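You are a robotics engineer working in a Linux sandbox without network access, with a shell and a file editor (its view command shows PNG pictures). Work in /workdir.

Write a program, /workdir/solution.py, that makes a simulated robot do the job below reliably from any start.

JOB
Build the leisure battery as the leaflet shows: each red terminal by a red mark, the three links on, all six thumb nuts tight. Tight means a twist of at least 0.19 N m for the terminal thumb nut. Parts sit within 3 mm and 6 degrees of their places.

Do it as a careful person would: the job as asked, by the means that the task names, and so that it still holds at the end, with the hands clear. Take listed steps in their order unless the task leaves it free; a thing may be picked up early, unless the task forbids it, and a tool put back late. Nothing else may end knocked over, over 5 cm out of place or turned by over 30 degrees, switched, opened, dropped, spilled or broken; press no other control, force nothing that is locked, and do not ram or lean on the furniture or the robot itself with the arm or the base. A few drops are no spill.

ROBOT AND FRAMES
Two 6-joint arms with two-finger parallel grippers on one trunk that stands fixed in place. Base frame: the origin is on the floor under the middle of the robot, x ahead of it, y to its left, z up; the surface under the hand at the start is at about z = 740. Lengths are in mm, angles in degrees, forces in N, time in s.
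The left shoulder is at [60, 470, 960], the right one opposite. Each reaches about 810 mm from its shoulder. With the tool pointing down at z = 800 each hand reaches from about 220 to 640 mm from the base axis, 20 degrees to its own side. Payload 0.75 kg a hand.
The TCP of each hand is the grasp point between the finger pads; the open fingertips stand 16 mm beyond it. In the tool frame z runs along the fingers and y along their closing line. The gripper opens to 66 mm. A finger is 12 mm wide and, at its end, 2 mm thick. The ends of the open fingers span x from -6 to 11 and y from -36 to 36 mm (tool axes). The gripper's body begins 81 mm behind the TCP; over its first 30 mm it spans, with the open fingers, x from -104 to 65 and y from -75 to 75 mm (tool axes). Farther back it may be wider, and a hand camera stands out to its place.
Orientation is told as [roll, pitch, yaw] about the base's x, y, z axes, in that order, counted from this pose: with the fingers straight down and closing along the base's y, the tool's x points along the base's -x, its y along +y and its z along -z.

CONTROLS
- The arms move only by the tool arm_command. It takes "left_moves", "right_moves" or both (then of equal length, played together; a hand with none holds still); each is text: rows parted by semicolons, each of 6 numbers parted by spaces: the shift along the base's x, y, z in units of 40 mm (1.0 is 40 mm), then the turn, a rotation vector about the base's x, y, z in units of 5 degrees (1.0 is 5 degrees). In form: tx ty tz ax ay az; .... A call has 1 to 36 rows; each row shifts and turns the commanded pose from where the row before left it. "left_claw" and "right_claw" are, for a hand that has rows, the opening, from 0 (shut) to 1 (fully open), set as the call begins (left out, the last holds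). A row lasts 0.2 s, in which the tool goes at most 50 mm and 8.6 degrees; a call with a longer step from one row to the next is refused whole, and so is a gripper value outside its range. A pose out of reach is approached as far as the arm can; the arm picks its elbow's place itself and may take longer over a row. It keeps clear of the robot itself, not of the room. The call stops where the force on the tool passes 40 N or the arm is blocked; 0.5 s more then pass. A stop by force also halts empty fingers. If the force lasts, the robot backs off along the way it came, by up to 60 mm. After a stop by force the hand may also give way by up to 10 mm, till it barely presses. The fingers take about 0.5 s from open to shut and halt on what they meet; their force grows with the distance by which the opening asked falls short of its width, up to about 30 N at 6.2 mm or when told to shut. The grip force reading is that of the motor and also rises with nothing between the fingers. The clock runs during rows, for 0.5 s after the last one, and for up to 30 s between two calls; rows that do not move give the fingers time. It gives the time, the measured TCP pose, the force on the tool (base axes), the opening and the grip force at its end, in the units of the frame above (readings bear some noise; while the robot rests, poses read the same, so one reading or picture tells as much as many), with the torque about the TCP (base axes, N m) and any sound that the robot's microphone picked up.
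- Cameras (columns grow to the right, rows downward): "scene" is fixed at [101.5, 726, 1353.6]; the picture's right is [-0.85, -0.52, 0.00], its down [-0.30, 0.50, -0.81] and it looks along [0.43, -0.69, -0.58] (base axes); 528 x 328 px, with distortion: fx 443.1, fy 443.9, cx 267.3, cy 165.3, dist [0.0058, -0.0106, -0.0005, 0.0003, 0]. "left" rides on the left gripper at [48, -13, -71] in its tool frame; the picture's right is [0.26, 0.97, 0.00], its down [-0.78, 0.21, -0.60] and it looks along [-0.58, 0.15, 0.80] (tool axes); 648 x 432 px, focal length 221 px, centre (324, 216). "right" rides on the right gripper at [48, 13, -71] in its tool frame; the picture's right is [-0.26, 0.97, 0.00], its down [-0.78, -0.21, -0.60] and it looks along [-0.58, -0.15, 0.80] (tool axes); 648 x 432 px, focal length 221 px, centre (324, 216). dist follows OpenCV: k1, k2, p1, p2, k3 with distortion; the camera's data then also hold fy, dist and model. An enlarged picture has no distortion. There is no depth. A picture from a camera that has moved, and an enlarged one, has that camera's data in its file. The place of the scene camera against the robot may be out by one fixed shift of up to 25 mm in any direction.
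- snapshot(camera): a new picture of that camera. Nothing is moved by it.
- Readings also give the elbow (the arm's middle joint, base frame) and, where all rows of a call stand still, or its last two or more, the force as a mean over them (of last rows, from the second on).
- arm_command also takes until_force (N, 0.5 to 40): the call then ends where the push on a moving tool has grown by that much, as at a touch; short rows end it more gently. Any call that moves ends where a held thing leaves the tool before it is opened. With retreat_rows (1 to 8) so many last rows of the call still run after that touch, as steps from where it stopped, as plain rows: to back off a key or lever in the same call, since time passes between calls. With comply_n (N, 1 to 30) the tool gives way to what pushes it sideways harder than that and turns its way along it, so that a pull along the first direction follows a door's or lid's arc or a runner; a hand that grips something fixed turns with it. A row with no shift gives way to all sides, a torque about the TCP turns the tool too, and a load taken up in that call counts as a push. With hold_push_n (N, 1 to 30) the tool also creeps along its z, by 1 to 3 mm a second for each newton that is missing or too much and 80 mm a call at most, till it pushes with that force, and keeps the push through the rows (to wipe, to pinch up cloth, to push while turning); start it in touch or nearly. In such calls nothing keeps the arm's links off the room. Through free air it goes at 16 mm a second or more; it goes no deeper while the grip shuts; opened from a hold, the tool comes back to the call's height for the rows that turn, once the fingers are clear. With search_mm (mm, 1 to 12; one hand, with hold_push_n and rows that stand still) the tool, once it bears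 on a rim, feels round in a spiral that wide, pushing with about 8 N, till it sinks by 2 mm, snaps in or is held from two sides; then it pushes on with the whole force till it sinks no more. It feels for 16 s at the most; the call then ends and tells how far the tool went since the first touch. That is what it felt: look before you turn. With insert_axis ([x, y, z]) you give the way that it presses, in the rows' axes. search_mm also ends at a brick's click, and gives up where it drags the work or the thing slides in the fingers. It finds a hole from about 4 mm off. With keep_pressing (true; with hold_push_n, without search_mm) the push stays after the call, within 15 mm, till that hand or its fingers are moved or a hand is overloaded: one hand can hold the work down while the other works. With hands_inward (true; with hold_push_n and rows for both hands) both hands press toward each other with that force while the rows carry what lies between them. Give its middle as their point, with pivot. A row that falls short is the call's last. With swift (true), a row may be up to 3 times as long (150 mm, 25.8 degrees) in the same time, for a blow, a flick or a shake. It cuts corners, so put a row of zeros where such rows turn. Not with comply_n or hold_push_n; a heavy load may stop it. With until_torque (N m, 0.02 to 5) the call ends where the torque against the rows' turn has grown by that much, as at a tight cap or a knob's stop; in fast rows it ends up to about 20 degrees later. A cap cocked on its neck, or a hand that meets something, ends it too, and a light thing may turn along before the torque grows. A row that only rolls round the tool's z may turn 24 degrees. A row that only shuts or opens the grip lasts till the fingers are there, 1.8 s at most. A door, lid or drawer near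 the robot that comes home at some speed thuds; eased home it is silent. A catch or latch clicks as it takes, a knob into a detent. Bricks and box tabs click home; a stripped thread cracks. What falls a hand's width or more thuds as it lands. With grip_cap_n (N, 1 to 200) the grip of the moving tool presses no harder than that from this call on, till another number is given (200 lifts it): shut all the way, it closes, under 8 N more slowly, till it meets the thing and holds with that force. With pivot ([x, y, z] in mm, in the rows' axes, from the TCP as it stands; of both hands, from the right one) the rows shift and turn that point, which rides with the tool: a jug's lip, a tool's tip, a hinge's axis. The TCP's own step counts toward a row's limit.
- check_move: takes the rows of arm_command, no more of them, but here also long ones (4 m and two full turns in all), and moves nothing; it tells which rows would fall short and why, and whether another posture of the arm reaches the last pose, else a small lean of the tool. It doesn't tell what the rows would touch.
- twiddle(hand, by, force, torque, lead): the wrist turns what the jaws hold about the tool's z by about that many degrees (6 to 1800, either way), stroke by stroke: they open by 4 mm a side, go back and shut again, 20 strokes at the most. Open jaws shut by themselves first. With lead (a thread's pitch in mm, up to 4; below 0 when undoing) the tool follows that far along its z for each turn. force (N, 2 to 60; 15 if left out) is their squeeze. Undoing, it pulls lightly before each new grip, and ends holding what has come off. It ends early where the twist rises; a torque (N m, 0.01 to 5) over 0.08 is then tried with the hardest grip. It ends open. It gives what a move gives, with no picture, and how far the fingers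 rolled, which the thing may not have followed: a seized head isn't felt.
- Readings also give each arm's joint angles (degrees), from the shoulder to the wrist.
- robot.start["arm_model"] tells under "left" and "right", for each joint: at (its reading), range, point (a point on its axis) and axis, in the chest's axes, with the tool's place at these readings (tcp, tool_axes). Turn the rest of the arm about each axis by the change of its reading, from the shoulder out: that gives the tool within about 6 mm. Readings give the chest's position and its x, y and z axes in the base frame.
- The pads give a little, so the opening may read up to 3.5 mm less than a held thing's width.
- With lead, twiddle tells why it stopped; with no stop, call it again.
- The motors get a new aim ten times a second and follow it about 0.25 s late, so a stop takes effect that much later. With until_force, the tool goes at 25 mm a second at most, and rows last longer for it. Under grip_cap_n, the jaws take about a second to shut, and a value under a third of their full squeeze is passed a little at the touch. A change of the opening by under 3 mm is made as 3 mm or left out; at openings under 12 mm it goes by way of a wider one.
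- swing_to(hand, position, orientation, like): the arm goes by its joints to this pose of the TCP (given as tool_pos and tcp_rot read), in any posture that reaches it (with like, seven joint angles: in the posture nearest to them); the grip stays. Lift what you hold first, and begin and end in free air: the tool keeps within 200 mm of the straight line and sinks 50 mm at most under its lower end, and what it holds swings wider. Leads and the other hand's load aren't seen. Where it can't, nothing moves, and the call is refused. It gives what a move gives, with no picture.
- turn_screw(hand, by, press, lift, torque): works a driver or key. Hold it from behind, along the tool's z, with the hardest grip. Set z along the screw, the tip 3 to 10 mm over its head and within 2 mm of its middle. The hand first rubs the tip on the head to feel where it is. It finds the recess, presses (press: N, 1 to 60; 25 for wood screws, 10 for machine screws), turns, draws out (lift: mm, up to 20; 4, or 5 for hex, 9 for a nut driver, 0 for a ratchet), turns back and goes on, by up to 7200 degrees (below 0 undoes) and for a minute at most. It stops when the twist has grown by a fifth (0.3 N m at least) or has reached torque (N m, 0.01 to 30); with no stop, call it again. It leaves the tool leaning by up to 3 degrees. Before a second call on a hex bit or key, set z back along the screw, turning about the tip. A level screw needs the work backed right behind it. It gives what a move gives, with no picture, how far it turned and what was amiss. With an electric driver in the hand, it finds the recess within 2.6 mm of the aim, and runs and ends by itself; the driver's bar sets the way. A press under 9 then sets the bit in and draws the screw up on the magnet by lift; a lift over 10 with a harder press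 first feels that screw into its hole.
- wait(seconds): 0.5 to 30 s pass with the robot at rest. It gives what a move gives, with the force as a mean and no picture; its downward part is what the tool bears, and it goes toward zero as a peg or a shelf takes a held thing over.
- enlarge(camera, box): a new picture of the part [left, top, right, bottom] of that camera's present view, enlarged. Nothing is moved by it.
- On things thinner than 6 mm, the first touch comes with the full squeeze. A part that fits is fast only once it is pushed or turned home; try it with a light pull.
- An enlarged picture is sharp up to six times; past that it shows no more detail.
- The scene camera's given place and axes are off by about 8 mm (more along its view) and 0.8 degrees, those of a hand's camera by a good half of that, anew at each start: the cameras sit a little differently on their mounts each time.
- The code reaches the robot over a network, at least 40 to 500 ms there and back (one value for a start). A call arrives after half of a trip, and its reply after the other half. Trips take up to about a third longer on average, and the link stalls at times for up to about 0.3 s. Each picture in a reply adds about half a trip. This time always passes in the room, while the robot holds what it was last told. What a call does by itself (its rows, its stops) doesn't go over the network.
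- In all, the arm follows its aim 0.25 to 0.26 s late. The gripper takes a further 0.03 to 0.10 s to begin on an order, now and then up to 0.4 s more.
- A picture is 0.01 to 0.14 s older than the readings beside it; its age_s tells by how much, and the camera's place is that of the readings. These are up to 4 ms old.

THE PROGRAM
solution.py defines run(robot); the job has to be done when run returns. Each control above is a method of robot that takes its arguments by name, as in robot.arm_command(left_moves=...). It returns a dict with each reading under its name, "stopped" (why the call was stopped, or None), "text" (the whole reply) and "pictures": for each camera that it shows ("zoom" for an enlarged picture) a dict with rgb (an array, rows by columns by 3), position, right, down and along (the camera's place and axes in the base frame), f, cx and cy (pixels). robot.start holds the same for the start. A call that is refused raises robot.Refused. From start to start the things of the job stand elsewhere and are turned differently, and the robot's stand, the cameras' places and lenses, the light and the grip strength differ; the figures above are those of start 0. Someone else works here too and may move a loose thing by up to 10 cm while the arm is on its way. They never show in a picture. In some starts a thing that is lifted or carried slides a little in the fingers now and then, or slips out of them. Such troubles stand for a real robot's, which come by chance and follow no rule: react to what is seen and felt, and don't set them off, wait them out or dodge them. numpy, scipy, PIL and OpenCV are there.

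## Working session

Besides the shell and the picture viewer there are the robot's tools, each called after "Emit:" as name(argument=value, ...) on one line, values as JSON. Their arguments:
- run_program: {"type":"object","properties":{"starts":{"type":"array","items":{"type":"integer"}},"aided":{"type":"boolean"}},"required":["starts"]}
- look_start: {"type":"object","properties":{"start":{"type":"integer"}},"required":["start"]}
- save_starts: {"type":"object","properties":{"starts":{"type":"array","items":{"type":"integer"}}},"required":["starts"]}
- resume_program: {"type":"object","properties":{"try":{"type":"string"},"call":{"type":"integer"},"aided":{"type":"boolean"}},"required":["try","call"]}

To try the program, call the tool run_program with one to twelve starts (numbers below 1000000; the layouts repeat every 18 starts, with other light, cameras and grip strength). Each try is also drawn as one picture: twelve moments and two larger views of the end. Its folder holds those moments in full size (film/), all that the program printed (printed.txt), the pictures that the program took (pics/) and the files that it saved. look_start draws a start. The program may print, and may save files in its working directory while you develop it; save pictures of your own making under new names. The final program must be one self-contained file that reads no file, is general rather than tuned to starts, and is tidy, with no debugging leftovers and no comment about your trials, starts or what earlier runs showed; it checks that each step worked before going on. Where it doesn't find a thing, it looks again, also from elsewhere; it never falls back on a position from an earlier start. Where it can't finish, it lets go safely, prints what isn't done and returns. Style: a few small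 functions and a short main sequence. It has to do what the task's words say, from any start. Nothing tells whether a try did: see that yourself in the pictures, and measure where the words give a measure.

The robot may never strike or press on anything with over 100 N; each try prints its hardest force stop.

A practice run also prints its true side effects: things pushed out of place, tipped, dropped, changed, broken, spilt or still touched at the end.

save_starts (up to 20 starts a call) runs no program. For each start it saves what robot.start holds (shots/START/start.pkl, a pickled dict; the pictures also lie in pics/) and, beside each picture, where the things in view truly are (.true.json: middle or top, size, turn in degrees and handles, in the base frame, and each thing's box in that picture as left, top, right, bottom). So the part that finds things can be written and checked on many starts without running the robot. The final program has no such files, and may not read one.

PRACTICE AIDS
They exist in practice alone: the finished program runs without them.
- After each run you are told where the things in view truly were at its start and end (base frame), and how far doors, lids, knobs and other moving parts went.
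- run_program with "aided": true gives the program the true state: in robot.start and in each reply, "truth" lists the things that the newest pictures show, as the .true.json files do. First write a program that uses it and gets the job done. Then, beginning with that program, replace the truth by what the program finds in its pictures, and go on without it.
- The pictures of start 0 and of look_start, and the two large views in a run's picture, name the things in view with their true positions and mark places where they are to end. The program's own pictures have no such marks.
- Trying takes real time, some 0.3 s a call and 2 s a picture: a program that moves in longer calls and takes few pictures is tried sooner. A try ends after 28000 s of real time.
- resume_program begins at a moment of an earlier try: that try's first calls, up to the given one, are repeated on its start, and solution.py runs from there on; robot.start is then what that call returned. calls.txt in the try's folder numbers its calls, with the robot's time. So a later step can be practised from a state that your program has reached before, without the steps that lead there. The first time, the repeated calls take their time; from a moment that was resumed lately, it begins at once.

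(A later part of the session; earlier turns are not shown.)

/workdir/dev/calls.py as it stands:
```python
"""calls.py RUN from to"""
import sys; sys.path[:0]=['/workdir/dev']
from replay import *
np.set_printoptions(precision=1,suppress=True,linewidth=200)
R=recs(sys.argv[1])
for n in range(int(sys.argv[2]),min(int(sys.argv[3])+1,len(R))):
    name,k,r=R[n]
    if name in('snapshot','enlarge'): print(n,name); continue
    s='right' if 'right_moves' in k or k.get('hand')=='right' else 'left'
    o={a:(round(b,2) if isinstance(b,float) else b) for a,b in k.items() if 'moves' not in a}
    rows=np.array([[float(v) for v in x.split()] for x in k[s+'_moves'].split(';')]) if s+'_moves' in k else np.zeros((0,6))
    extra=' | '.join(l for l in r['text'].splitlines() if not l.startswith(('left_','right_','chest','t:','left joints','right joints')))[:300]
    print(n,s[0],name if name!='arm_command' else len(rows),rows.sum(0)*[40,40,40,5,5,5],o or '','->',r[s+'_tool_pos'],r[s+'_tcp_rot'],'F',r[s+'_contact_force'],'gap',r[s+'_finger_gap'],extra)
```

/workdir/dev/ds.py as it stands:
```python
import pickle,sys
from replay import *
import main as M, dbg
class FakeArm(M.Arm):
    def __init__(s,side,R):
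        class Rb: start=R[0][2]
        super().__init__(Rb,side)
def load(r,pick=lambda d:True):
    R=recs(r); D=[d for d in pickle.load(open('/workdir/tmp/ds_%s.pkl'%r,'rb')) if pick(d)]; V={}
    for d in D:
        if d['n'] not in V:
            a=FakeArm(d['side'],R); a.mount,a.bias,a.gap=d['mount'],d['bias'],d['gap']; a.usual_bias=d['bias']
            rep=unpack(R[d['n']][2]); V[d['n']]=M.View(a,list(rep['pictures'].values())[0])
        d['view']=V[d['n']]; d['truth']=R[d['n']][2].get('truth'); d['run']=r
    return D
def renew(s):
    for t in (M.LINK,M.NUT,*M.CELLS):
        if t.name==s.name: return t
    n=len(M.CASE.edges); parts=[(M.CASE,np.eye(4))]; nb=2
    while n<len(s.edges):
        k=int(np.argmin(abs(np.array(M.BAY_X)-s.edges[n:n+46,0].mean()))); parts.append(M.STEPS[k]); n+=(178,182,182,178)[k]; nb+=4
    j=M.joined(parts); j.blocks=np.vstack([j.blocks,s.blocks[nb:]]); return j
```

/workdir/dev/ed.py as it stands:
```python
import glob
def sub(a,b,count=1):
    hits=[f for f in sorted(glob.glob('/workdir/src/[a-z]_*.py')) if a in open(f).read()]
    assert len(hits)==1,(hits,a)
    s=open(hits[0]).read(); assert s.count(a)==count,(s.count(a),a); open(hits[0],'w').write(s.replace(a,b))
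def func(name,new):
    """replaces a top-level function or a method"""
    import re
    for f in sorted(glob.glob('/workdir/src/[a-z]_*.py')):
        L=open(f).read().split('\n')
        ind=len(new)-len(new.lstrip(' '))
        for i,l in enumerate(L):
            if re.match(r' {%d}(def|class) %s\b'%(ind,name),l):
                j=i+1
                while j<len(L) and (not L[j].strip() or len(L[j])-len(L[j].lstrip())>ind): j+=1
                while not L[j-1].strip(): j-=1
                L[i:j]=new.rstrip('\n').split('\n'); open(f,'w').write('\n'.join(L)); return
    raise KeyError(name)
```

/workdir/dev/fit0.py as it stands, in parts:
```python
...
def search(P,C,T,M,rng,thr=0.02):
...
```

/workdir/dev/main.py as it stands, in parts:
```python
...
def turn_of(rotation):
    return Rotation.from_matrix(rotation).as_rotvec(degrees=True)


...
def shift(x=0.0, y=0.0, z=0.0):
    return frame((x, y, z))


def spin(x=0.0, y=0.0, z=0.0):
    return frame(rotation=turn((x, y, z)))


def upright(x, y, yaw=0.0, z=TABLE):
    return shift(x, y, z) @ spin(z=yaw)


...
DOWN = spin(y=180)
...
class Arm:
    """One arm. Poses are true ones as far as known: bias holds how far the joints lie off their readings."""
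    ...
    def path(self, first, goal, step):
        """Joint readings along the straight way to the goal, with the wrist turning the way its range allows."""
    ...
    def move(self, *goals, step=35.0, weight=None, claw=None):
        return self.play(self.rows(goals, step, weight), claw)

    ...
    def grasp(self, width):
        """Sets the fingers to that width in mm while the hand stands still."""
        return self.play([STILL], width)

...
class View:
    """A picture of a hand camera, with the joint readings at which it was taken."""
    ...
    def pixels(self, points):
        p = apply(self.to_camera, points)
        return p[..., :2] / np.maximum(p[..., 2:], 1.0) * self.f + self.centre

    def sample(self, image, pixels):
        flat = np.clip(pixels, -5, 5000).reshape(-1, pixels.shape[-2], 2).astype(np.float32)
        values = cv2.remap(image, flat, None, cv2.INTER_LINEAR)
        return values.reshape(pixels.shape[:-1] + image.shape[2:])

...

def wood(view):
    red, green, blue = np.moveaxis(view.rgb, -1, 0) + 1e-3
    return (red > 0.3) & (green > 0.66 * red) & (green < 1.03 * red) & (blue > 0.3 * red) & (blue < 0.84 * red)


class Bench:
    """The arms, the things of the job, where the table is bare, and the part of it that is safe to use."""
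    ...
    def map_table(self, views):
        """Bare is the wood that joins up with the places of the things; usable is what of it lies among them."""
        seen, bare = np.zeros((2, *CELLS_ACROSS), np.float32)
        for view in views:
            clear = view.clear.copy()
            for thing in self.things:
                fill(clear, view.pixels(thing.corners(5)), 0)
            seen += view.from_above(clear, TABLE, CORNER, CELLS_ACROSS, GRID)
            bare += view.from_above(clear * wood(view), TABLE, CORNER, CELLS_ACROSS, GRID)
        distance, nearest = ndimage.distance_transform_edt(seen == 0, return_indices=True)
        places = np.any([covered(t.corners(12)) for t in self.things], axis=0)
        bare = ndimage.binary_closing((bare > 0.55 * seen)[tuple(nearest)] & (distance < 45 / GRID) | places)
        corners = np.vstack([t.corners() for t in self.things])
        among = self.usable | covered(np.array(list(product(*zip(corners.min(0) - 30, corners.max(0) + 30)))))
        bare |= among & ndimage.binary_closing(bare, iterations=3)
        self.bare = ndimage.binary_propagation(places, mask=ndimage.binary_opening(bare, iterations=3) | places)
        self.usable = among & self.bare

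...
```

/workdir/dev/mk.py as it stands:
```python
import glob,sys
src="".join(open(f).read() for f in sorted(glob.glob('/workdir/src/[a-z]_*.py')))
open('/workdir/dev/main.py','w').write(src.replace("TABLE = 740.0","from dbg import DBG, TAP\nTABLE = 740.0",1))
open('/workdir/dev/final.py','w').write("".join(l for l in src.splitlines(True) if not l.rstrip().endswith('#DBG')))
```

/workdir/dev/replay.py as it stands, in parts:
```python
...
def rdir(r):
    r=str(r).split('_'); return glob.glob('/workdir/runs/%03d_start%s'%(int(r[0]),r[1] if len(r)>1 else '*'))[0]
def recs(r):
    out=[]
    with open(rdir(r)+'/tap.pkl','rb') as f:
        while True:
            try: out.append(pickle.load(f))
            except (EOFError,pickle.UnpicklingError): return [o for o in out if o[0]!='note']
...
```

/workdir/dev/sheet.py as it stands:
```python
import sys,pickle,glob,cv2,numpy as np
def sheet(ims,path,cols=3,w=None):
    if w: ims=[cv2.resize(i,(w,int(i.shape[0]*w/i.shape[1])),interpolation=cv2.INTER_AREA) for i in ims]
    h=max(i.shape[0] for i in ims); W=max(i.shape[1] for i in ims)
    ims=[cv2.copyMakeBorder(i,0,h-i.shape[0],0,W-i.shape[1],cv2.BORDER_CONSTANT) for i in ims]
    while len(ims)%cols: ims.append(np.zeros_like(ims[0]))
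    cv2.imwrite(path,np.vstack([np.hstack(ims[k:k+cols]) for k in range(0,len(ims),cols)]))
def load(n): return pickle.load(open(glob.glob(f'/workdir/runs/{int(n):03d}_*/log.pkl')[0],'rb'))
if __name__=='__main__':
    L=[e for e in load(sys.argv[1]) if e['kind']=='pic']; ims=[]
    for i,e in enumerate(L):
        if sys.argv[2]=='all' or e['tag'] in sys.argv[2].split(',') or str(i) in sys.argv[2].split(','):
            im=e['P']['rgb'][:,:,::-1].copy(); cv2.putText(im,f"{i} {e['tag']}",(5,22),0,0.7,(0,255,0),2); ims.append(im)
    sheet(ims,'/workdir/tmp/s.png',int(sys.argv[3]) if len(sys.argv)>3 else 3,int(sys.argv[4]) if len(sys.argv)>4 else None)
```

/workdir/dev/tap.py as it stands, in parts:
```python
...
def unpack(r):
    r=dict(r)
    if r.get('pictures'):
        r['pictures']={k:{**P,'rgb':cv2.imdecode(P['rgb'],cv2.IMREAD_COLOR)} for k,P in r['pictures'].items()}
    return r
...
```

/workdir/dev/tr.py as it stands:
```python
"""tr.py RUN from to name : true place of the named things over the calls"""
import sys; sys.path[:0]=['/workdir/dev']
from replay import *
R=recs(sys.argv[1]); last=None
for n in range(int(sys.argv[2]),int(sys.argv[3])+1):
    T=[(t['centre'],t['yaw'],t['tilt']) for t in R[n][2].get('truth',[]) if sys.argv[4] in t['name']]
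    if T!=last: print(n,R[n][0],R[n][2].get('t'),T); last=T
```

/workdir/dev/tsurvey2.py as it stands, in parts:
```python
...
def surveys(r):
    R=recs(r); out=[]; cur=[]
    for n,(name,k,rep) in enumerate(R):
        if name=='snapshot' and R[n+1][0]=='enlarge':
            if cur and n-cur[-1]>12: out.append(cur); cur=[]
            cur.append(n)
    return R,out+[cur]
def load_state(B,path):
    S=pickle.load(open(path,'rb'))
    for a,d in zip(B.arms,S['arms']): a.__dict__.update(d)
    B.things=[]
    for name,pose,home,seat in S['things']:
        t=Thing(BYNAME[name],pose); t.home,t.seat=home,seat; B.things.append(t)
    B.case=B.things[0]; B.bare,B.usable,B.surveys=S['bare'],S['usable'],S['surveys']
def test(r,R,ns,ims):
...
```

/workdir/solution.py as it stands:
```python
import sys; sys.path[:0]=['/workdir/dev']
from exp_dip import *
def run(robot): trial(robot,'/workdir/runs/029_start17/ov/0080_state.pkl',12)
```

```bash
cd /workdir; python3 dev/calls.py 29_2 182 186 | cut -c1-420; python3 dev/tr.py 29_2 180 230 plus; python3 dev/calls.py 29_2 224 226| cut -c1-420;  python3 dev/calls.py 29_4 48 51| cut -c1-420; python3 dev/tr.py 29_4 46 60 minus; python3 - <<'E'
import sys; sys.path[:0]=['/workdir/dev']
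from replay import *
for r,ns in (('29_2',(184,225)),('29_4',(49,))):
    R=recs(r)
    for n in ns:
        print(R[n][1]); print(R[n][2]['text'][-600:])
E
```

```text
182 l 2 [0. 0. 0. 0. 0. 0.] {'left_claw': 0.0} -> [318.4, 299.9, 840.3] [0.6, 1.6, 102.5] F [-1.1, 1.2, 2.9] gap 15.6 
183 l 4 [10.  -6.7 40.1 -1.9 -2.9 -0.1]  -> [322.8, 297.9, 867.3] [-0.3, 2.5, 102.3] F [0.5, -0.1, -9.5] gap 15.6 
184 l 36 [ 107.6 -142.8  102.9    4.    -4.1  -99.1]  -> [324.1, 297.0, 932.2] [-1.0, 3.2, 102.1] F [-0.3, -0.4, 1.0] gap 0.0 stopped in row 4 (left hand): the held thing left the tool; the commanded pose is now the measured one
185 l 2 [0. 0. 0. 0. 0. 0.] {'left_claw': 0.52} -> [323.8, 296.5, 932.1] [-0.9, 3.3, 102.0] F [0.2, -0.9, -1.3] gap 33.9 
186 l 2 [-0.4  0.1 37.7 -0.9 -1.3 -0.1]  -> [322.3, 297.8, 963.3] [-1.4, 3.8, 101.9] F [-0.3, 0.2, -2.6] gap 33.9 
180 arm_command 278.5 [([319.0, 300.0, 791.0], -172.0, 0)]
182 arm_command 281.2 [([319.0, 300.0, 791.0], -173.0, 0)]
183 arm_command 282.8 [([325.0, 297.0, 818.0], -173.0, 1)]
184 arm_command 284.9 [([329.0, 302.0, 791.0], 167.0, 0)]
224 arm_command 360.1 [([326.0, 303.0, 791.0], 167.0, 0)]
225 arm_command 362.0 [([330.0, 299.0, 791.0], 164.0, 0)]
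224 l 2 [0. 0. 0. 0. 0. 0.] {'left_claw': 0.0} -> [325.7, 304.0, 840.3] [0.7, 1.3, 81.8] F [0.3, 0.7, 0.3] gap 15.6 
225 l 3 [12.  -7.6 40.4 -2.1 -3.4 -0.1]  -> [333.8, 299.9, 871.1] [-1.6, 2.3, 81.6] F [1.2, -0.1, 0.0] gap 0.0 stopped in row 3 (left hand): the held thing left the tool; the commanded pose is now the measured one
226 l 2 [0. 0. 0. 0. 0. 0.] {'left_claw': 0.52} -> [333.4, 299.5, 871.1] [-1.5, 2.5, 81.6] F [-1.3, 1.8, -0.7] gap 33.9 
48 l 2 [0. 0. 0. 0. 0. 0.] {'left_claw': 0.0} -> [350.9, 429.4, 839.6] [-0.2, 0.9, 47.8] F [1.0, 0.7, 7.7] gap 15.7 
49 l 3 [13.9 -2.2 39.8 -0.6 -3.6 -0.1]  -> [359.3, 427.5, 870.3] [-1.8, 0.0, 47.8] F [0.2, -0.3, 0.7] gap 0.0 stopped in row 3 (left hand): the held thing left the tool; the commanded pose is now the measured one
50 l 2 [0. 0. 0. 0. 0. 0.] {'left_claw': 0.52} -> [359.3, 428.0, 870.3] [-1.7, -0.2, 48.0] F [-0.4, -0.1, -0.3] gap 34.0 
51 l 3 [-2.7 -1.1 89.3 -0.4  0.1 -0.7]  -> [355.4, 427.2, 952.1] [-1.1, 0.8, 47.1] F [0.1, 0.3, -3.8] gap 34.0 
46 enlarge None [([350.0, 428.0, 791.0], -45.0, 0)]
49 arm_command 81.9 [([397.0, 379.0, 760.0], 109.0, 90)]
{'left_moves': '-0.02028 0.00794 0.42839 -0.01291 -0.00145 -0.01890;-0.02028 0.00794 0.42839 -0.01291 -0.00145 -0.01890;-0.02278 0.00950 0.42681 -0.00998 -0.00150 -0.01639;-0.02278 0.00950 0.42681 -0.00998 -0.00150 -0.01639;-0.02605 0.00911 0.42471 -0.00698 -0.00150 -0.01658;-0.02605 0.00911 0.42471 -0.00698 -0.00150 -0.01658;0.17013 -0.27542 -0.24723 0.26453 0.22958 -1.33990;0.17857 -0.22586 0.01238 0.04736 -0.06745 -1.22468;0.17838 -0.22559 0.01315 0.04600 -0.06775 -1.22471;0.08911 -0.11265 0.00696 0.02238 -0.03404 -0.61239;0.08911 -0.11265 0.00696 0.02238 -0.03404 -0.61239;0.08903 -0.11248 0.00733 0.02180 -0.03420 -0.61243;0.08903 -0.11248 0.00733 0.02180 -0.03420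 -0.61243;0.08896 -0.11231 0.00769 0.02127 -0.03436 -0.61248;0.08896 -0.11231 0.00769 0.02127 -0.03436 -0.61248;0.08888 -0.11212 0.00805 0.02078 -0.03451 -0.61254;0.08888 -0.11212 0.00805 0.02078 -0.03451 -0.61254;0.08881 -0.11192 0.00840 0.02033 -0.03464 -0.61259;0.08881 -0.11192 0.00840 0.02033 -0.03464 -0.61259;0.08872 -0.11171 0.00874 0.01990 -0.03476 -0.61264;0.08872 -0.11171 0.00874 0.01990 -0.03476 -0.61264;0.08863 -0.11149 0.00907 0.01951 -0.03484 -0.61269;0.08863 -0.11149 0.00907 0.01951 -0.03484 -0.61269;0.08853 -0.11126 0.00939 0.01915 -0.03490 -0.61273;0.08853 -0.11126 0.00939 0.01915 -0.03490 -0.61273;0.08841 -0.11102 0.00969 0.01880 -0.03492 -0.61275;0.08841 -0.11102 0.00969 0.01880 -0.03492 -0.61275;0.08826 -0.11077 0.00998 0.01847 -0.03491 -0.61277;0.08826 -0.11077 0.00998 0.01847 -0.03491 -0.61277;0.08808 -0.11050 0.01026 0.01814 -0.03484 -0.61277;0.08808 -0.11050 0.01026 0.01814 -0.03484 -0.61277;0.08787 -0.11021 0.01051 0.01782 -0.03472 -0.61275;0.08787 -0.11021 0.01051 0.01782 -0.03472 -0.61275;0.08759 -0.10991 0.01073 0.01747 -0.03453 -0.61273;0.08759 -0.10991 0.01073 0.01747 -0.03453 -0.61273;0.00000 0.00000 0.00000 0.00000 0.00000 0.00000'}
.4]
left_elbow: [91.0, 451.1, 1263.9]
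right_tool_pos: [296.7, -418.8, 1073.0]
right_tcp_rot: [0.3, 0.0, 0.4]
right_contact_force: [-0.3, -0.2, 0.5]
right_wrist_torque: [-0.01, 0.03, -0.02]
right_finger_gap: 65.9
right_gripper_force: 0.0
right_joint angles: [12.0, -22.1, 0.0, 109.8, 0.3, 92.3, 11.6]
right_elbow: [3.0, -482.1, 1259.9]
left joints allow a turn about the tool's z of: [300.0, -40.0]
chest position: [-0.1, -0.1, 960.0]
chest axes: [[1.0, 0.0, 0.0], [0.0, 1.0, 0.0], [0.0, 0.0, 1.0]]
stopped in row 4 (left hand): the held thing left the tool; the commanded pose is now the measured one
{'left_moves': '0.31260 -0.19211 0.75328 -0.42004 -0.68207 -0.01036;-0.01157 0.00217 0.25677 -0.00980 -0.00038 -0.01072;0.00000 0.00000 0.00000 0.00000 0.00000 0.00000'}
.2]
left_elbow: [127.0, 430.3, 1256.0]
right_tool_pos: [295.4, -419.0, 1068.0]
right_tcp_rot: [-0.1, 0.0, -5.2]
right_contact_force: [1.1, 0.4, -0.6]
right_wrist_torque: [0.0, 0.0, -0.01]
right_finger_gap: 65.9
right_gripper_force: 0.1
right_joint angles: [12.2, -22.3, 0.0, 110.9, -0.1, 91.5, 17.4]
right_elbow: [2.9, -482.0, 1260.2]
left joints allow a turn about the tool's z of: [280.0, -60.0]
chest position: [-0.1, -0.1, 960.0]
chest axes: [[1.0, 0.0, 0.0], [0.0, 1.0, 0.0], [0.0, 0.0, 1.0]]
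stopped in row 3 (left hand): the held thing left the tool; the commanded pose is now the measured one
{'left_moves': '0.35658 -0.05183 0.74061 -0.10427 -0.70797 -0.01135;-0.00935 -0.00292 0.25556 -0.00937 -0.00456 -0.01055;0.00000 0.00000 0.00000 0.00000 0.00000 0.00000'}
.2]
left_elbow: [124.1, 462.1, 1259.1]
right_tool_pos: [295.9, -418.8, 1070.5]
right_tcp_rot: [-0.1, 0.4, 0.2]
right_contact_force: [0.7, 0.5, 0.8]
right_wrist_torque: [-0.01, 0.01, -0.03]
right_finger_gap: 65.9
right_gripper_force: 0.0
right_joint angles: [12.2, -21.9, 0.0, 110.1, 0.0, 92.3, 11.9]
right_elbow: [3.9, -482.0, 1261.0]
left joints allow a turn about the tool's z of: [230.0, -120.0]
chest position: [0.1, -0.1, 960.1]
chest axes: [[1.0, 0.0, 0.0], [0.0, 1.0, 0.0], [0.0, 0.0, 1.0]]
stopped in row 3 (left hand): the held thing left the tool; the commanded pose is now the measured one
```

View /workdir/runs/029_start4/film.png

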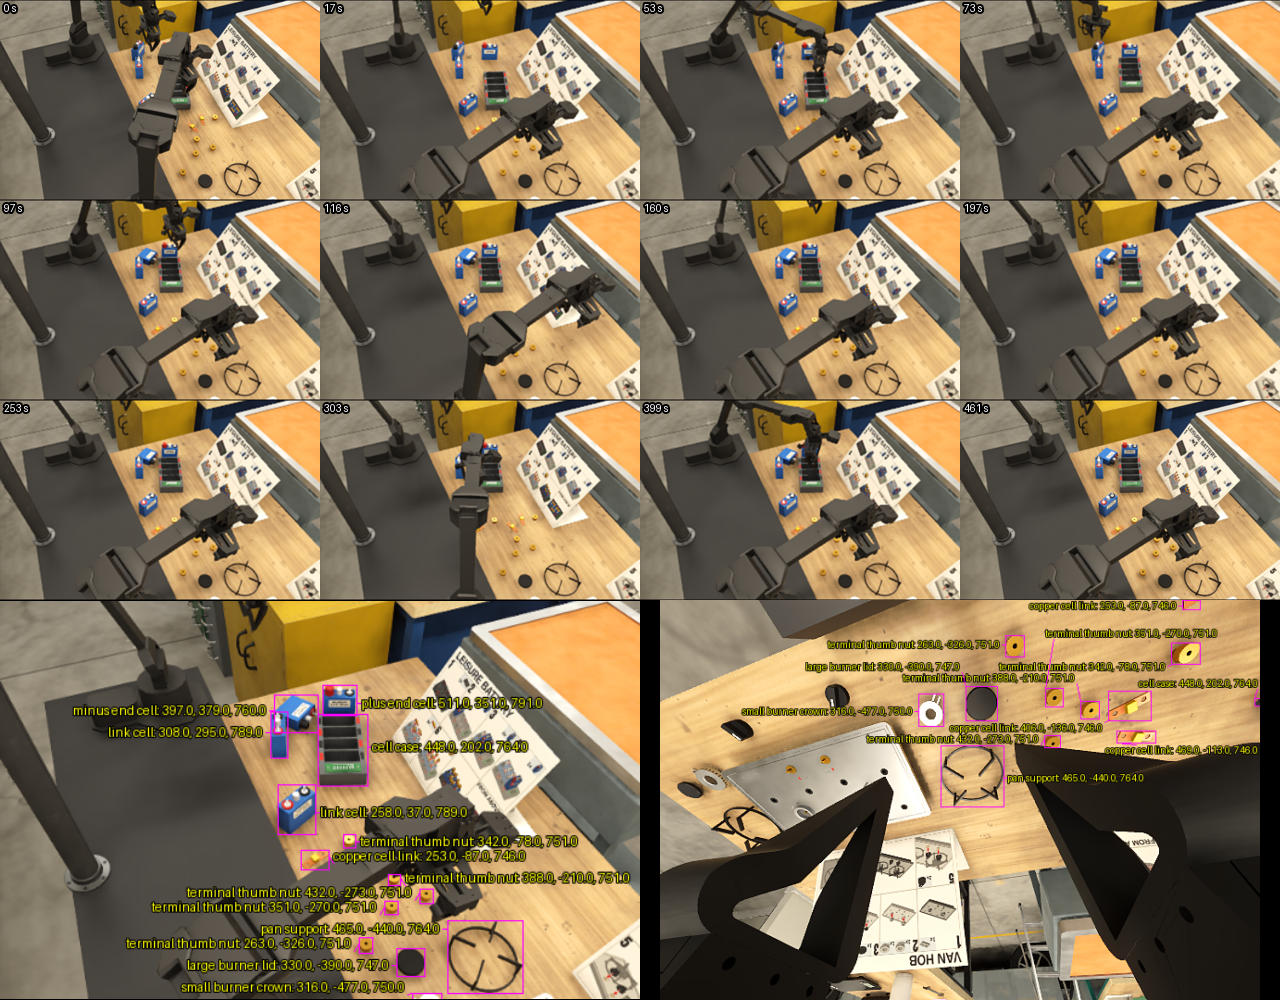

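```bash
cd /workdir; python3 dev/mk.py; grep -v "reach" runs/029_start7/dbg.txt | cut -c1-330 | head; cat > dev/tmap.py <<'E'
import sys; sys.path[:0]=['/workdir/dev']
from tsurvey2 import *
import main
r=sys.argv[1]; R,S=surveys(r); ns=S[int(sys.argv[2])]; keep=[]
orig=Bench.map_table
def mt(self,views): keep.append(views); orig(self,views)
Bench.map_table=mt
ims=[]; test(r,R,ns,ims); V=keep[0]
out=[]
for k in map(int,sys.argv[3].split(',')):
    v=V[k]; im=np.clip(v.rgb[:,:,::-1]*255,0,255).astype(np.uint8); m=im.copy(); m[~wood(v)]//=3; out+=[im,m]
sheet(out+ims,'/workdir/tmp/s.png',2,640)
E
python3 dev/tmap.py 29_7 0 2,7
```

```text
28 survey 1 16 case 484 62 99; link cell 277 247 -145; nut 413 -291 1; nut 447 -353 1; nut 310 -184 1; plus cell 524 346 166; nut 513 -218 1; nut 464 -232 1; link 361 -153 87; link cell 290 10 -161; link 415 -116 100; minus cell 379 354 -22; nut 589 -241 1; link 522 -148 92; [ 0.7 -0.   0.2 -1.2  3.2  1.8] [ 0.5 -0.2  0.4 -1.3  
56 survey 2 16 case 483 62 99; link cell 277 249 -146; link cell 290 10 -161; nut 513 -218 0; nut 447 -352 -0; plus cell 524 346 167; minus cell 379 353 -22; nut 310 -184 0; nut 413 -291 -0; nut 589 -240 0; nut 464 -232 -0; link 415 -116 101; link 362 -152 86; link 522 -148 93; [ 0.7 -0.   0.2 -1.2  3.2  1.8] [ 0.5 -0.2  0.4 -1.
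84 survey 3 16 case 483 63 99; link cell 277 247 -146; nut 464 -233 0; nut 413 -291 -0; plus cell 523 346 166; nut 446 -353 -0; link cell 290 10 -161; nut 310 -185 0; minus cell 379 354 -22; link 362 -153 87; nut 513 -218 -0; link 415 -116 101; nut 589 -240 -0; link 522 -148 93; [ 0.7 -0.   0.2 -1.2  3.2  1.8] [ 0.5 -0.2  0.4 -1
112 survey 4 16 case 484 62 99; link cell 277 247 -146; nut 513 -218 -0; nut 447 -353 0; link cell 290 10 -161; nut 310 -184 -0; nut 464 -232 -0; minus cell 379 353 -22; plus cell 524 346 166; link 362 -152 87; nut 413 -291 -0; link 415 -116 101; nut 589 -241 0; link 522 -148 93; [ 0.7 -0.   0.2 -1.2  3.2  1.8] [ 0.5 -0.2  0.4 -
   case: [('0.98', 226), ('0.99', 197), ('0.97', 144), ('0.90', 196)]
29_7 4 seated 0 rounds 1 14 14 17s ['minus cell 11/-0', 'plus cell 10/0']
```

View /workdir/tmp/s.png

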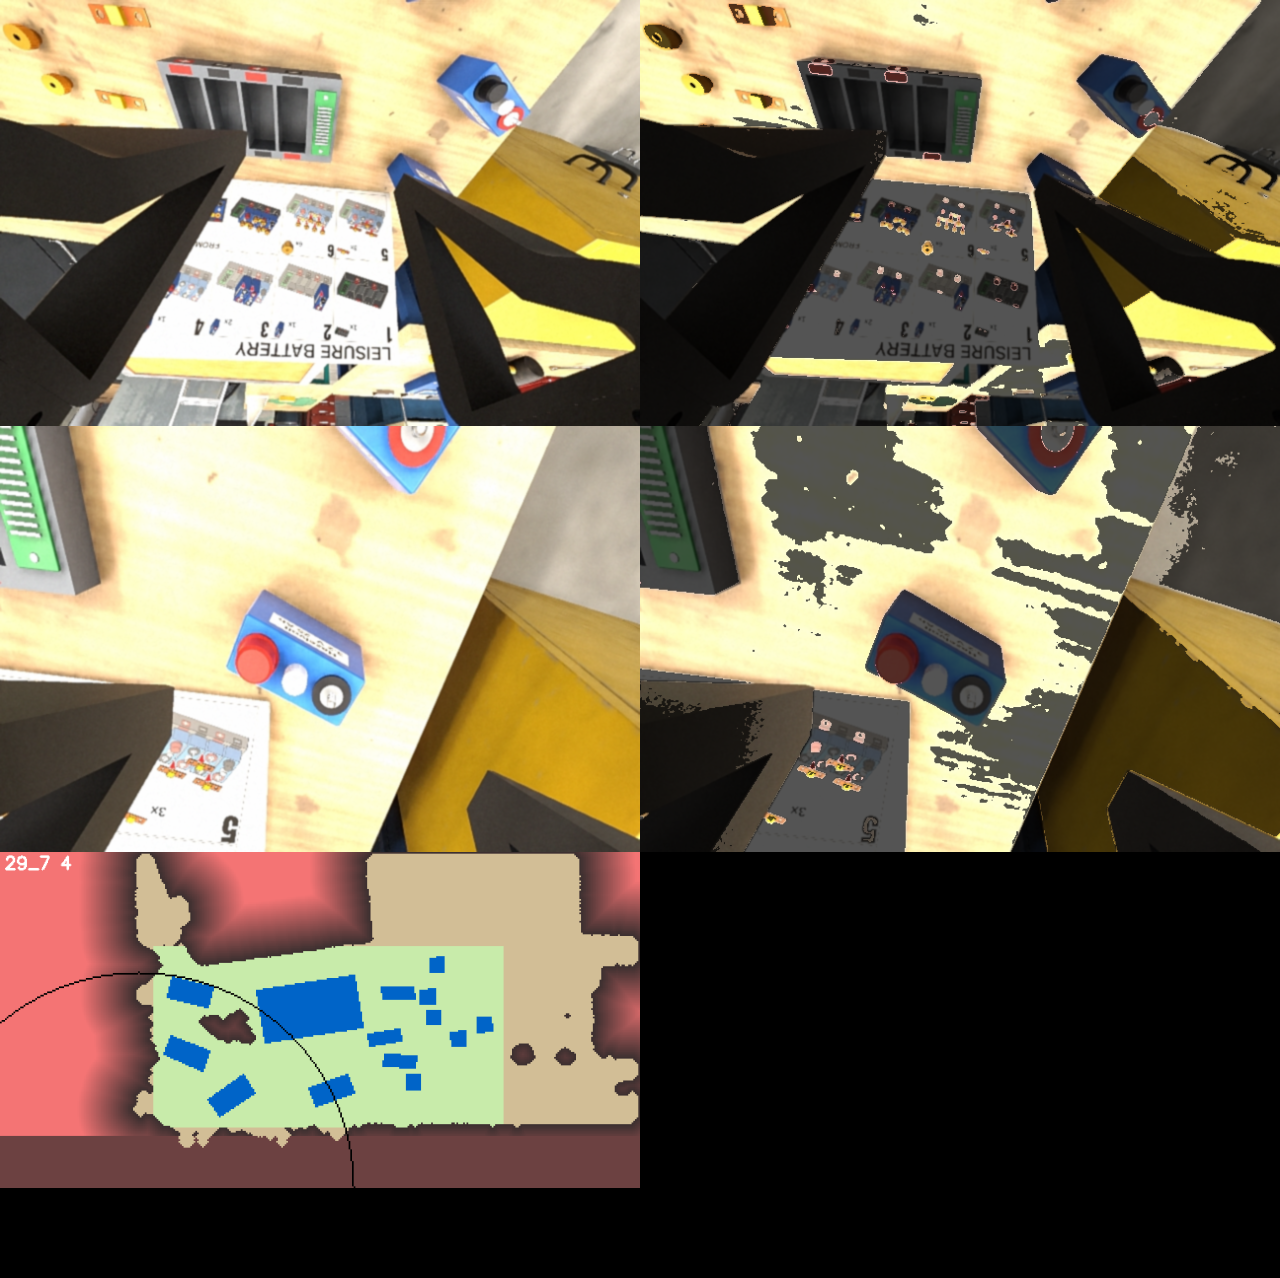

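```bash
cd /workdir/dev; python3 - <<'E'
from ed import *
func('wood','''def wood(view):
    """Where the picture shows the table's wood, and where it is too bright to tell."""
    red, green, blue = np.moveaxis(view.rgb, -1, 0) + 1e-3
    woody = (red > 0.3) & (green > 0.66 * red) & (green < 1.03 * red) & (blue > 0.3 * red) & (blue < 0.84 * red)
    return woody, ~woody & (red > 0.93) & (green > 0.93) & (blue < 0.96)
''')
sub('''            clear = view.clear.copy()
''','''            woody, glaring = wood(view)
            clear = view.clear * ~glaring
''')
sub("clear * wood(view)","clear * woody")
E
python3 mk.py; python3 tsurvey2.py 29_7:0 29_2:0 29_5:0 29_14:0 29_17:0 29_4:1 2>&1 | grep -v case:; ls ../tmp/s?.png
```

```text
29_7 4 seated 0 rounds 1 14 14 17s ['minus cell 11/-0', 'plus cell 10/0']
29_2 4 seated 0 rounds 1 14 14 13s []
29_5 4 seated 0 rounds 2 14 14 26s []
29_14 4 seated 0 rounds 2 14 14 25s []
29_17 4 seated 0 rounds 1 14 14 13s []
29_4 55 seated 0 rounds 2 13 14 24s ['MISS minus cell [397.0, 379.0, 760.0]']
../tmp/s0.png
../tmp/s1.png
```

View /workdir/tmp/s1.png

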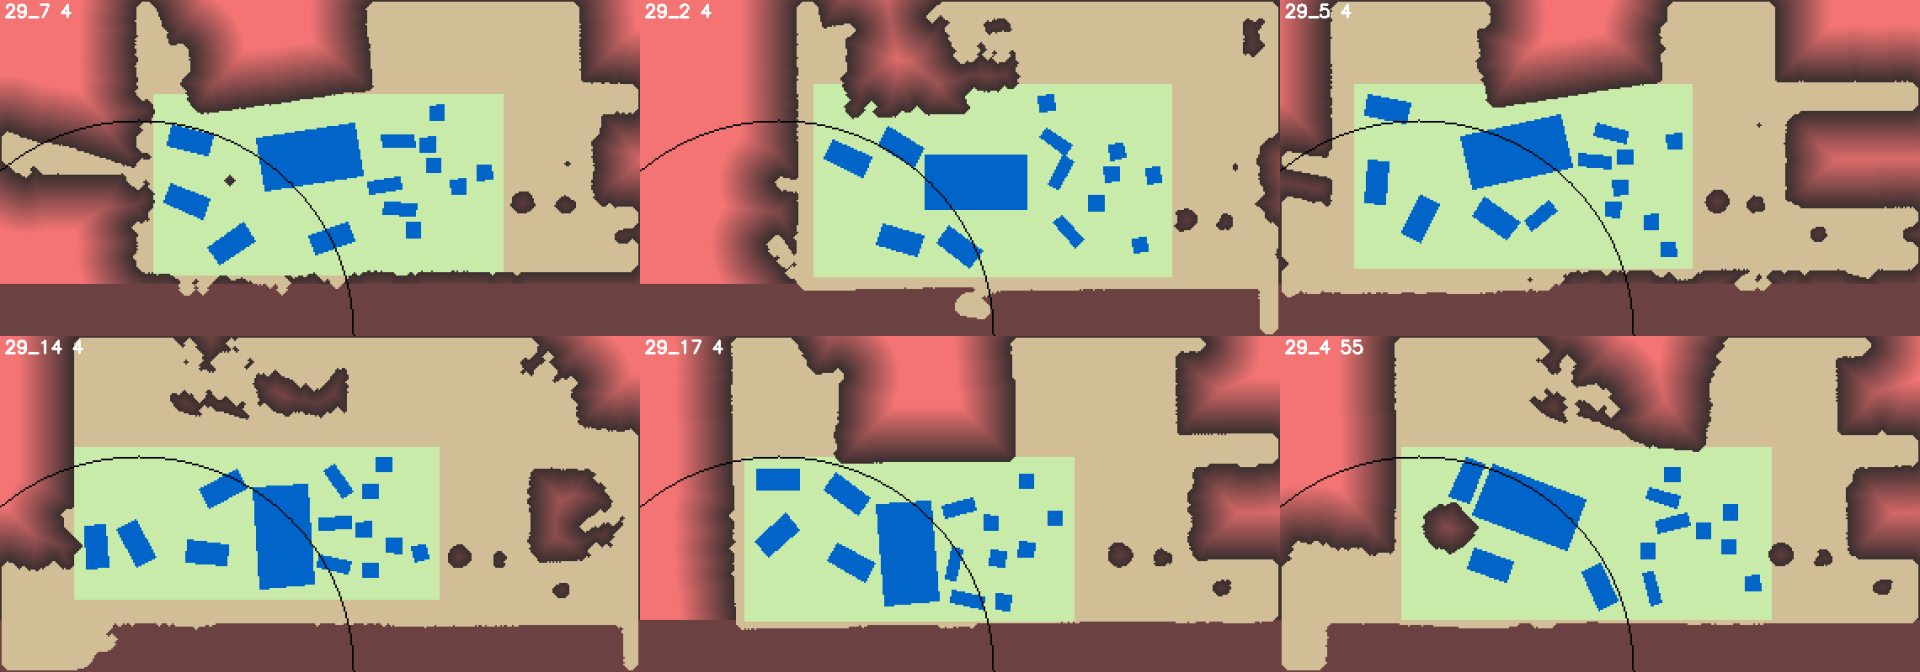

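```bash
cd /workdir/dev; cat > tcol.py <<'E'
import sys; sys.path[:0]=['/workdir/dev']
from ds import *
from main import *
from tsurvey2 import surveys,load_state
np.set_printoptions(precision=2,suppress=True,linewidth=200)
for r in sys.argv[1:]:
    R,S=surveys(r); ns=S[0]
    class Rb: start=R[0][2]
    B=Bench(Rb); load_state(B,sorted(glob.glob(rdir(r)+'/ov/*state.pkl'))[0]) if glob.glob(rdir(r)+'/ov/*state.pkl') else None
    lf=[t for n in range(0,ns[-1]+2) for t in R[n][2].get('truth',[]) if t['name']=='battery leaflet'][0]
    print(r,lf['centre'],lf['yaw'],lf['size'])
    for n in (ns[2],ns[3],ns[6]):
        side=R[n][1]['camera']; arm=getattr(B,side); arm.gap=66
        for v in (View(arm,unpack(R[n][2])['pictures'][side]),View(arm,unpack(R[n+1][2])['pictures']['zoom'])):
            P=np.mgrid[250:520:8,-300:350:8,740:741].reshape(3,-1).T.astype(float); U=v.pixels(P); ok=v.sample(v.clear,U)>0
            c=v.sample(v.rgb,U)[ok]; c=c[(c[:,0]>0.3)&(c[:,2]<0.95*c[:,0])]
            L=np.array(lf['centre'])+np.mgrid[0:1,-100:100:5,-90:60:5].reshape(3,-1).T; U=v.pixels(L); ok=v.sample(v.clear,U)>0; l=v.sample(v.rgb,U)[ok]; l=l[l[:,0]>0.5]
            if len(c)>50: print('  ',side,'wood',np.median(c,0),'b/r',np.percentile(c[:,2]/c[:,0],[10,50,90]),*(('leaf',np.median(l,0),np.percentile(l[:,2]/l[:,0],[10,50,90])) if len(l)>30 else ()))
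E
python3 tcol.py 29_7 29_2 29_14 29_4 29_17
```

```text
29_7 [713.0, 131.0, 873.0] -82.0 [420.0, 193.0, 265.0]
   left wood [1.   0.93 0.68] b/r [0.57 0.68 0.77] leaf [1.   0.99 0.99] [0.88 1.   1.  ]
   left wood [1.   1.   0.81] b/r [0.66 0.82 0.93]
   left wood [1.   1.   0.81] b/r [0.62 0.83 0.9 ]
   left wood [1.  1.  0.8] b/r [0.63 0.83 0.9 ]
   right wood [0.71 0.6  0.44] b/r [0.55 0.62 0.66]
   right wood [0.77 0.66 0.49] b/r [0.56 0.64 0.68]
29_2 [678.0, 93.0, 873.0] -88.0 [420.0, 193.0, 265.0]
   left wood [0.83 0.71 0.53] b/r [0.58 0.64 0.67] leaf [0.94 0.93 0.89] [0.9  0.94 0.96]
   left wood [0.77 0.64 0.49] b/r [0.57 0.63 0.66] leaf [0.91 0.89 0.85] [0.77 0.93 0.94]
   left wood [0.75 0.61 0.47] b/r [0.57 0.62 0.76]
   left wood [0.77 0.61 0.46] b/r [0.42 0.6  0.72]
   right wood [0.8  0.61 0.44] b/r [0.51 0.55 0.91] leaf [0.95 0.86 0.76] [0.79 0.8  0.84]
   right wood [0.79 0.59 0.43] b/r [0.49 0.53 0.9 ]
29_14 [709.0, 178.0, 873.0] -91.0 [420.0, 193.0, 265.0]
   left wood [0.8  0.62 0.44] b/r [0.49 0.54 0.89] leaf [0.94 0.86 0.78] [0.77 0.83 0.84]
   left wood [0.68 0.52 0.37] b/r [0.47 0.52 0.89] leaf [0.88 0.81 0.72] [0.79 0.82 0.83]
   left wood [0.67 0.52 0.37] b/r [0.51 0.54 0.89]
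   left wood [0.69 0.54 0.37] b/r [0.5  0.52 0.86]
   right wood [0.85 0.66 0.45] b/r [0.47 0.53 0.66]
   right wood [0.79 0.61 0.4 ] b/r [0.46 0.52 0.55]
29_4 [686.0, -13.0, 873.0] -95.0 [420.0, 193.0, 265.0]
   left wood [0.8  0.65 0.45] b/r [0.5  0.55 0.88] leaf [0.92 0.88 0.78] [0.76 0.85 0.86]
   left wood [0.76 0.6  0.43] b/r [0.49 0.54 0.89] leaf [0.96 0.89 0.79] [0.64 0.82 0.82]
   left wood [0.83 0.67 0.47] b/r [0.53 0.56 0.85] leaf [0.98 0.92 0.82] [0.81 0.84 0.86]
   left wood [0.81 0.64 0.44] b/r [0.51 0.54 0.57]
   right wood [0.75 0.62 0.44] b/r [0.52 0.59 0.64] leaf [0.84 0.81 0.75] [0.86 0.9  0.92]
   right wood [0.8  0.65 0.46] b/r [0.53 0.59 0.63] leaf [0.92 0.89 0.83] [0.88 0.9  0.91]
29_17 [652.0, 108.0, 873.0] -90.0 [420.0, 193.0, 265.0]
   left wood [0.88 0.73 0.55] b/r [0.59 0.62 0.66] leaf [0.99 0.99 0.97] [0.87 0.98 1.  ]
   left wood [0.92 0.76 0.57] b/r [0.6  0.63 0.71] leaf [1. 1. 1.] [0.98 1.   1.  ]
   left wood [0.87 0.72 0.55] b/r [0.61 0.63 0.65]
   left wood [0.8  0.66 0.51] b/r [0.61 0.63 0.66]
   right wood [0.81 0.68 0.49] b/r [0.58 0.62 0.65]
   right wood [0.76 0.64 0.46] b/r [0.58 0.61 0.64]
```

```bash
cd /workdir/dev; python3 - <<'E'
from ed import *
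func('wood','''def wood(view):
    """Where the picture shows the table's wood, and where it is too bright to tell."""
    red, green, blue = np.moveaxis(view.rgb, -1, 0) + 1e-3
    warm = (red > 0.3) & (green > 0.66 * red) & (green < 1.03 * red) & (blue > 0.3 * red)
    usual = np.median(np.append((blue / red)[warm & (blue < 0.72 * red)], 0.6))
    woody = warm & (blue < min(1.3 * usual, 0.84) * red)
    return woody, ~woody & (red > 0.95) & (green > 0.95) & (blue < 0.95)
''')
E
python3 mk.py; python3 tsurvey2.py 29_7:0 29_2:0 29_5:0 29_14:0 29_11:0 29_4:1 2>&1 | grep -v case:; python3 -c "
import cv2; im=cv2.imread('../tmp/s1.png'); cv2.imwrite('../tmp/s1.png',cv2.resize(im,None,fx=0.7,fy=0.7,interpolation=cv2.INTER_AREA))"
```

```text
29_7 4 seated 0 rounds 1 14 14 14s ['minus cell 11/-0', 'plus cell 10/0']
29_2 4 seated 0 rounds 1 14 14 14s []
29_5 4 seated 0 rounds 2 14 14 34s []
29_14 4 seated 0 rounds 2 14 14 25s []
29_11 4 seated 0 rounds 1 14 14 12s []
29_4 55 seated 0 rounds 2 13 14 23s ['MISS minus cell [397.0, 379.0, 760.0]']
```

View /workdir/tmp/s1.png

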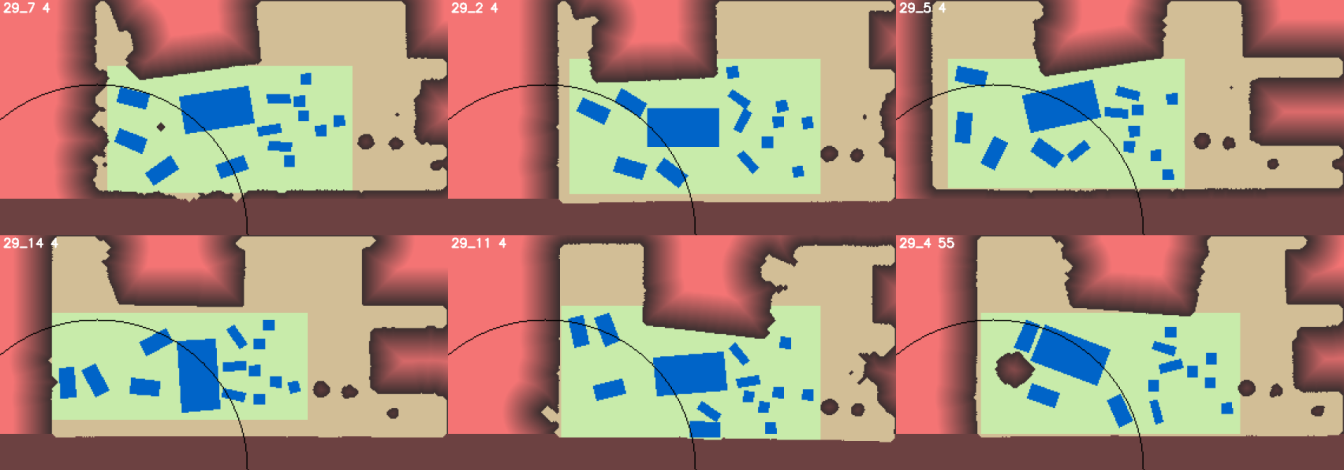

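```bash
cd /workdir/dev; python3 - <<'E'
from ed import *
sub("among & ndimage.binary_closing(bare, iterations=3)","among & ndimage.binary_closing(bare, iterations=4)")
E
python3 mk.py; cat ../runs/028_start11/solution.py | head -40; grep -v "reach" ../runs/029_start11/dbg.txt | cut -c1-250 | head -24; python3 calls.py 29_11 29 60 | grep -i "meet" | cut -c1-420 | head -3
```

```text
import sys; sys.path[:0]=['/workdir/dev']
from main import *
import re
def run(robot):
    a=Arm(robot,'right')
    for gap in (66,34):
        a.move(upright(300,-300,0,1000)@DOWN,claw=gap)
        for y in (-200,):
          for yaw in (90,0,180-20):
            for x in (150,165,180,195,210,225,240,270):
                g=upright(x,y,yaw,960)@DOWN; p=a.pose
                first=np.r_[(g[:3,3]-p[:3,3])/40,turn_of(g[:3,:3]@p[:3,:3].T)/5]
                rows=[first]+[np.r_[0,0,-6/40,0,0,0]]*35
                try:
                    r=robot.check_move(right_moves=';'.join(' '.join('%.4f'%v for v in w) for w in rows))
                    t=r['text']
                except robot.Refused as e: t='REF '+str(e)
                if x==150 and yaw==90: print(t[:700], list(r))
                m=re.search(r'row (\d+)[^;]{0,60}',t)
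                print(gap,y,yaw,x,(960-6*(int(m[1])-1),m[0][:60]) if m else t[:60])
28 survey 1 16 case 386 -25 -85; nut 309 -222 -5; link cell 197 -73 -1; link cell 536 258 111; nut 492 -347 -5; plus cell 529 355 103; nut 274 -274 -5; nut 202 -297 1; nut 315 -422 -5; link 360 -221 100; link 453 -191 39; nut 323 -323 -4; link 257 -8
28 carry link cell right 0.00 [197.  -72.7] [216. -12.]
31 locate link cell 0.85 148 [0.7 0.3 0.6] [-0.2 -0.4]
34 locate link cell 0.90 134 [ 0.2  0.3 -0.1] [-0.1 -0.2]
38 grasp link cell 33.90 0.00 [ -0.7   0.3 -12.9]
38 TROUBLE 13 the fingers missed the link cell
68 survey 2 16 case 386 -24 -85; plus cell 529 355 103; link cell 536 258 111; minus cell 331 250 14; nut 492 -347 -0; nut 309 -222 -0; nut 323 -322 0; link 360 -221 99; link cell 197 -73 -1; nut 314 -422 0; nut 272 -274 0; nut 201 -296 0; link 453 -
68 carry link cell right 0.00 [196.9 -72.9] [216. -12.]
71 locate link cell 0.99 148 [0.5 0.9 0.4] [-0.5  0.1]
73 locate link cell 0.98 132 [ 0.5 -0.  -0. ] [-0.2 -0.1]
77 grasp link cell 33.90 0.10 [  1.2  -0.5 -14.3]
77 TROUBLE 13 the fingers missed the link cell
107 survey 3 16 case 387 -23 -85; link cell 536 258 111; minus cell 331 250 14; link cell 197 -73 -1; nut 308 -222 -0; nut 322 -323 -1; plus cell 530 355 103; nut 492 -347 0; nut 315 -422 -0; nut 202 -297 0; nut 273 -274 0; link 453 -190 40; link 361
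107 carry link cell right 10.00 [196.9 -72.7] [216. -12.]
110 locate link cell 0.86 148 [1.  0.1 0.5] [-0.2 -0.4]
112 locate link cell 0.91 133 [0.1 0.2 0. ] [-0.1 -0.1]
116 grasp link cell 33.90 0.00 [  0.2  -0.  -11.2]
116 TROUBLE 13 the fingers missed the link cell
146 survey 4 16 case 386 -24 -85; link cell 536 258 110; link cell 197 -73 -1; nut 308 -222 -0; nut 323 -322 0; plus cell 529 355 103; nut 493 -347 0; nut 314 -422 -0; link 361 -221 100; nut 201 -297 -0; nut 273 -273 -0; link 453 -191 40; minus cell 
146 carry link cell right 10.00 [196.9 -72.7] [240.   0.]
149 locate link cell 0.99 146 [0.5 0.5 0.5] [-0.5  0.1]
151 locate link cell 1.00 133 [ 0.8 -0.1  0. ] [-0.3  0. ]
155 grasp link cell 33.90 0.10 [  0.1   0.5 -14.1]
155 TROUBLE 13 the fingers missed the link cell
35 r 4 [  0.6  -0.9 -23.3   0.3   0.6   0.2]  -> [195.3, -61.5, 852.7] [-4.6, -1.0, 96.1] F [-0.1, 1.7, 2.0] gap 33.9 right hand out of reach, approached as far as the arm can: row 2 (row 2: the arm would meet the robot's body; short by 8.0 mm and 0.0 degrees)
36 r 3 [  0.1  -1.  -14.1   0.1   0.3   0.1]  -> [194.9, -61.2, 851.9] [-4.6, -1.0, 96.1] F [-0.2, 1.0, 2.7] gap 33.9 right hand out of reach, approached as far as the arm can: row 1 (row 1: the arm would meet the robot's body; short by 6.0 mm and 0.0 degrees)
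37 r 3 [ -0.1  -1.1 -13.3   0.1   0.3   0.2]  -> [194.9, -61.3, 851.7] [-4.6, -0.9, 96.1] F [0.8, 0.3, 2.0] gap 33.9 right hand out of reach, approached as far as the arm can: row 1 (row 1: the arm would meet the robot's body; short by 7.0 mm and 0.0 degrees)
```

```bash
cd /workdir; cat > solution.py <<'E'
import sys; sys.path[:0]=['/workdir/dev']
from main import *
import re
def run(robot):
    a=Arm(robot,'right')
    for gap in (66,34,22,0):
        a.move(upright(300,-200,0,1000)@DOWN,claw=gap); a.grasp(gap)
        for yaw,tilt in ((90,0),(90,15),(135,0),(0,0),(175,0)):
            out=[]
            for x in (180,188,195,202,210,218):
                g=shift(x,-62,880)@spin(y=tilt)@spin(z=yaw)@DOWN; p=a.aim
                first=np.r_[(g[:3,3]-p[:3,3])/40,turn_of(g[:3,:3]@p[:3,:3].T)/5]
                rows=[first]+[np.r_[0,0,-2.5/40,0,0,0]]*35
                try: t=robot.check_move(right_moves=';'.join(' '.join('%.4f'%v for v in w) for w in rows))['text']
                except robot.Refused as e: t='REF '+str(e)
                m=re.search(r'row (\d+)[^;]{0,60}',t)
                out.append('%d:%s'%(x,'%.0f%s'%(880-2.5*(int(m[1])-1),'' if 'body' in t else '?') if m else '-'))
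            print(gap,yaw,tilt,*out)
E
```

```text
(no output)
```

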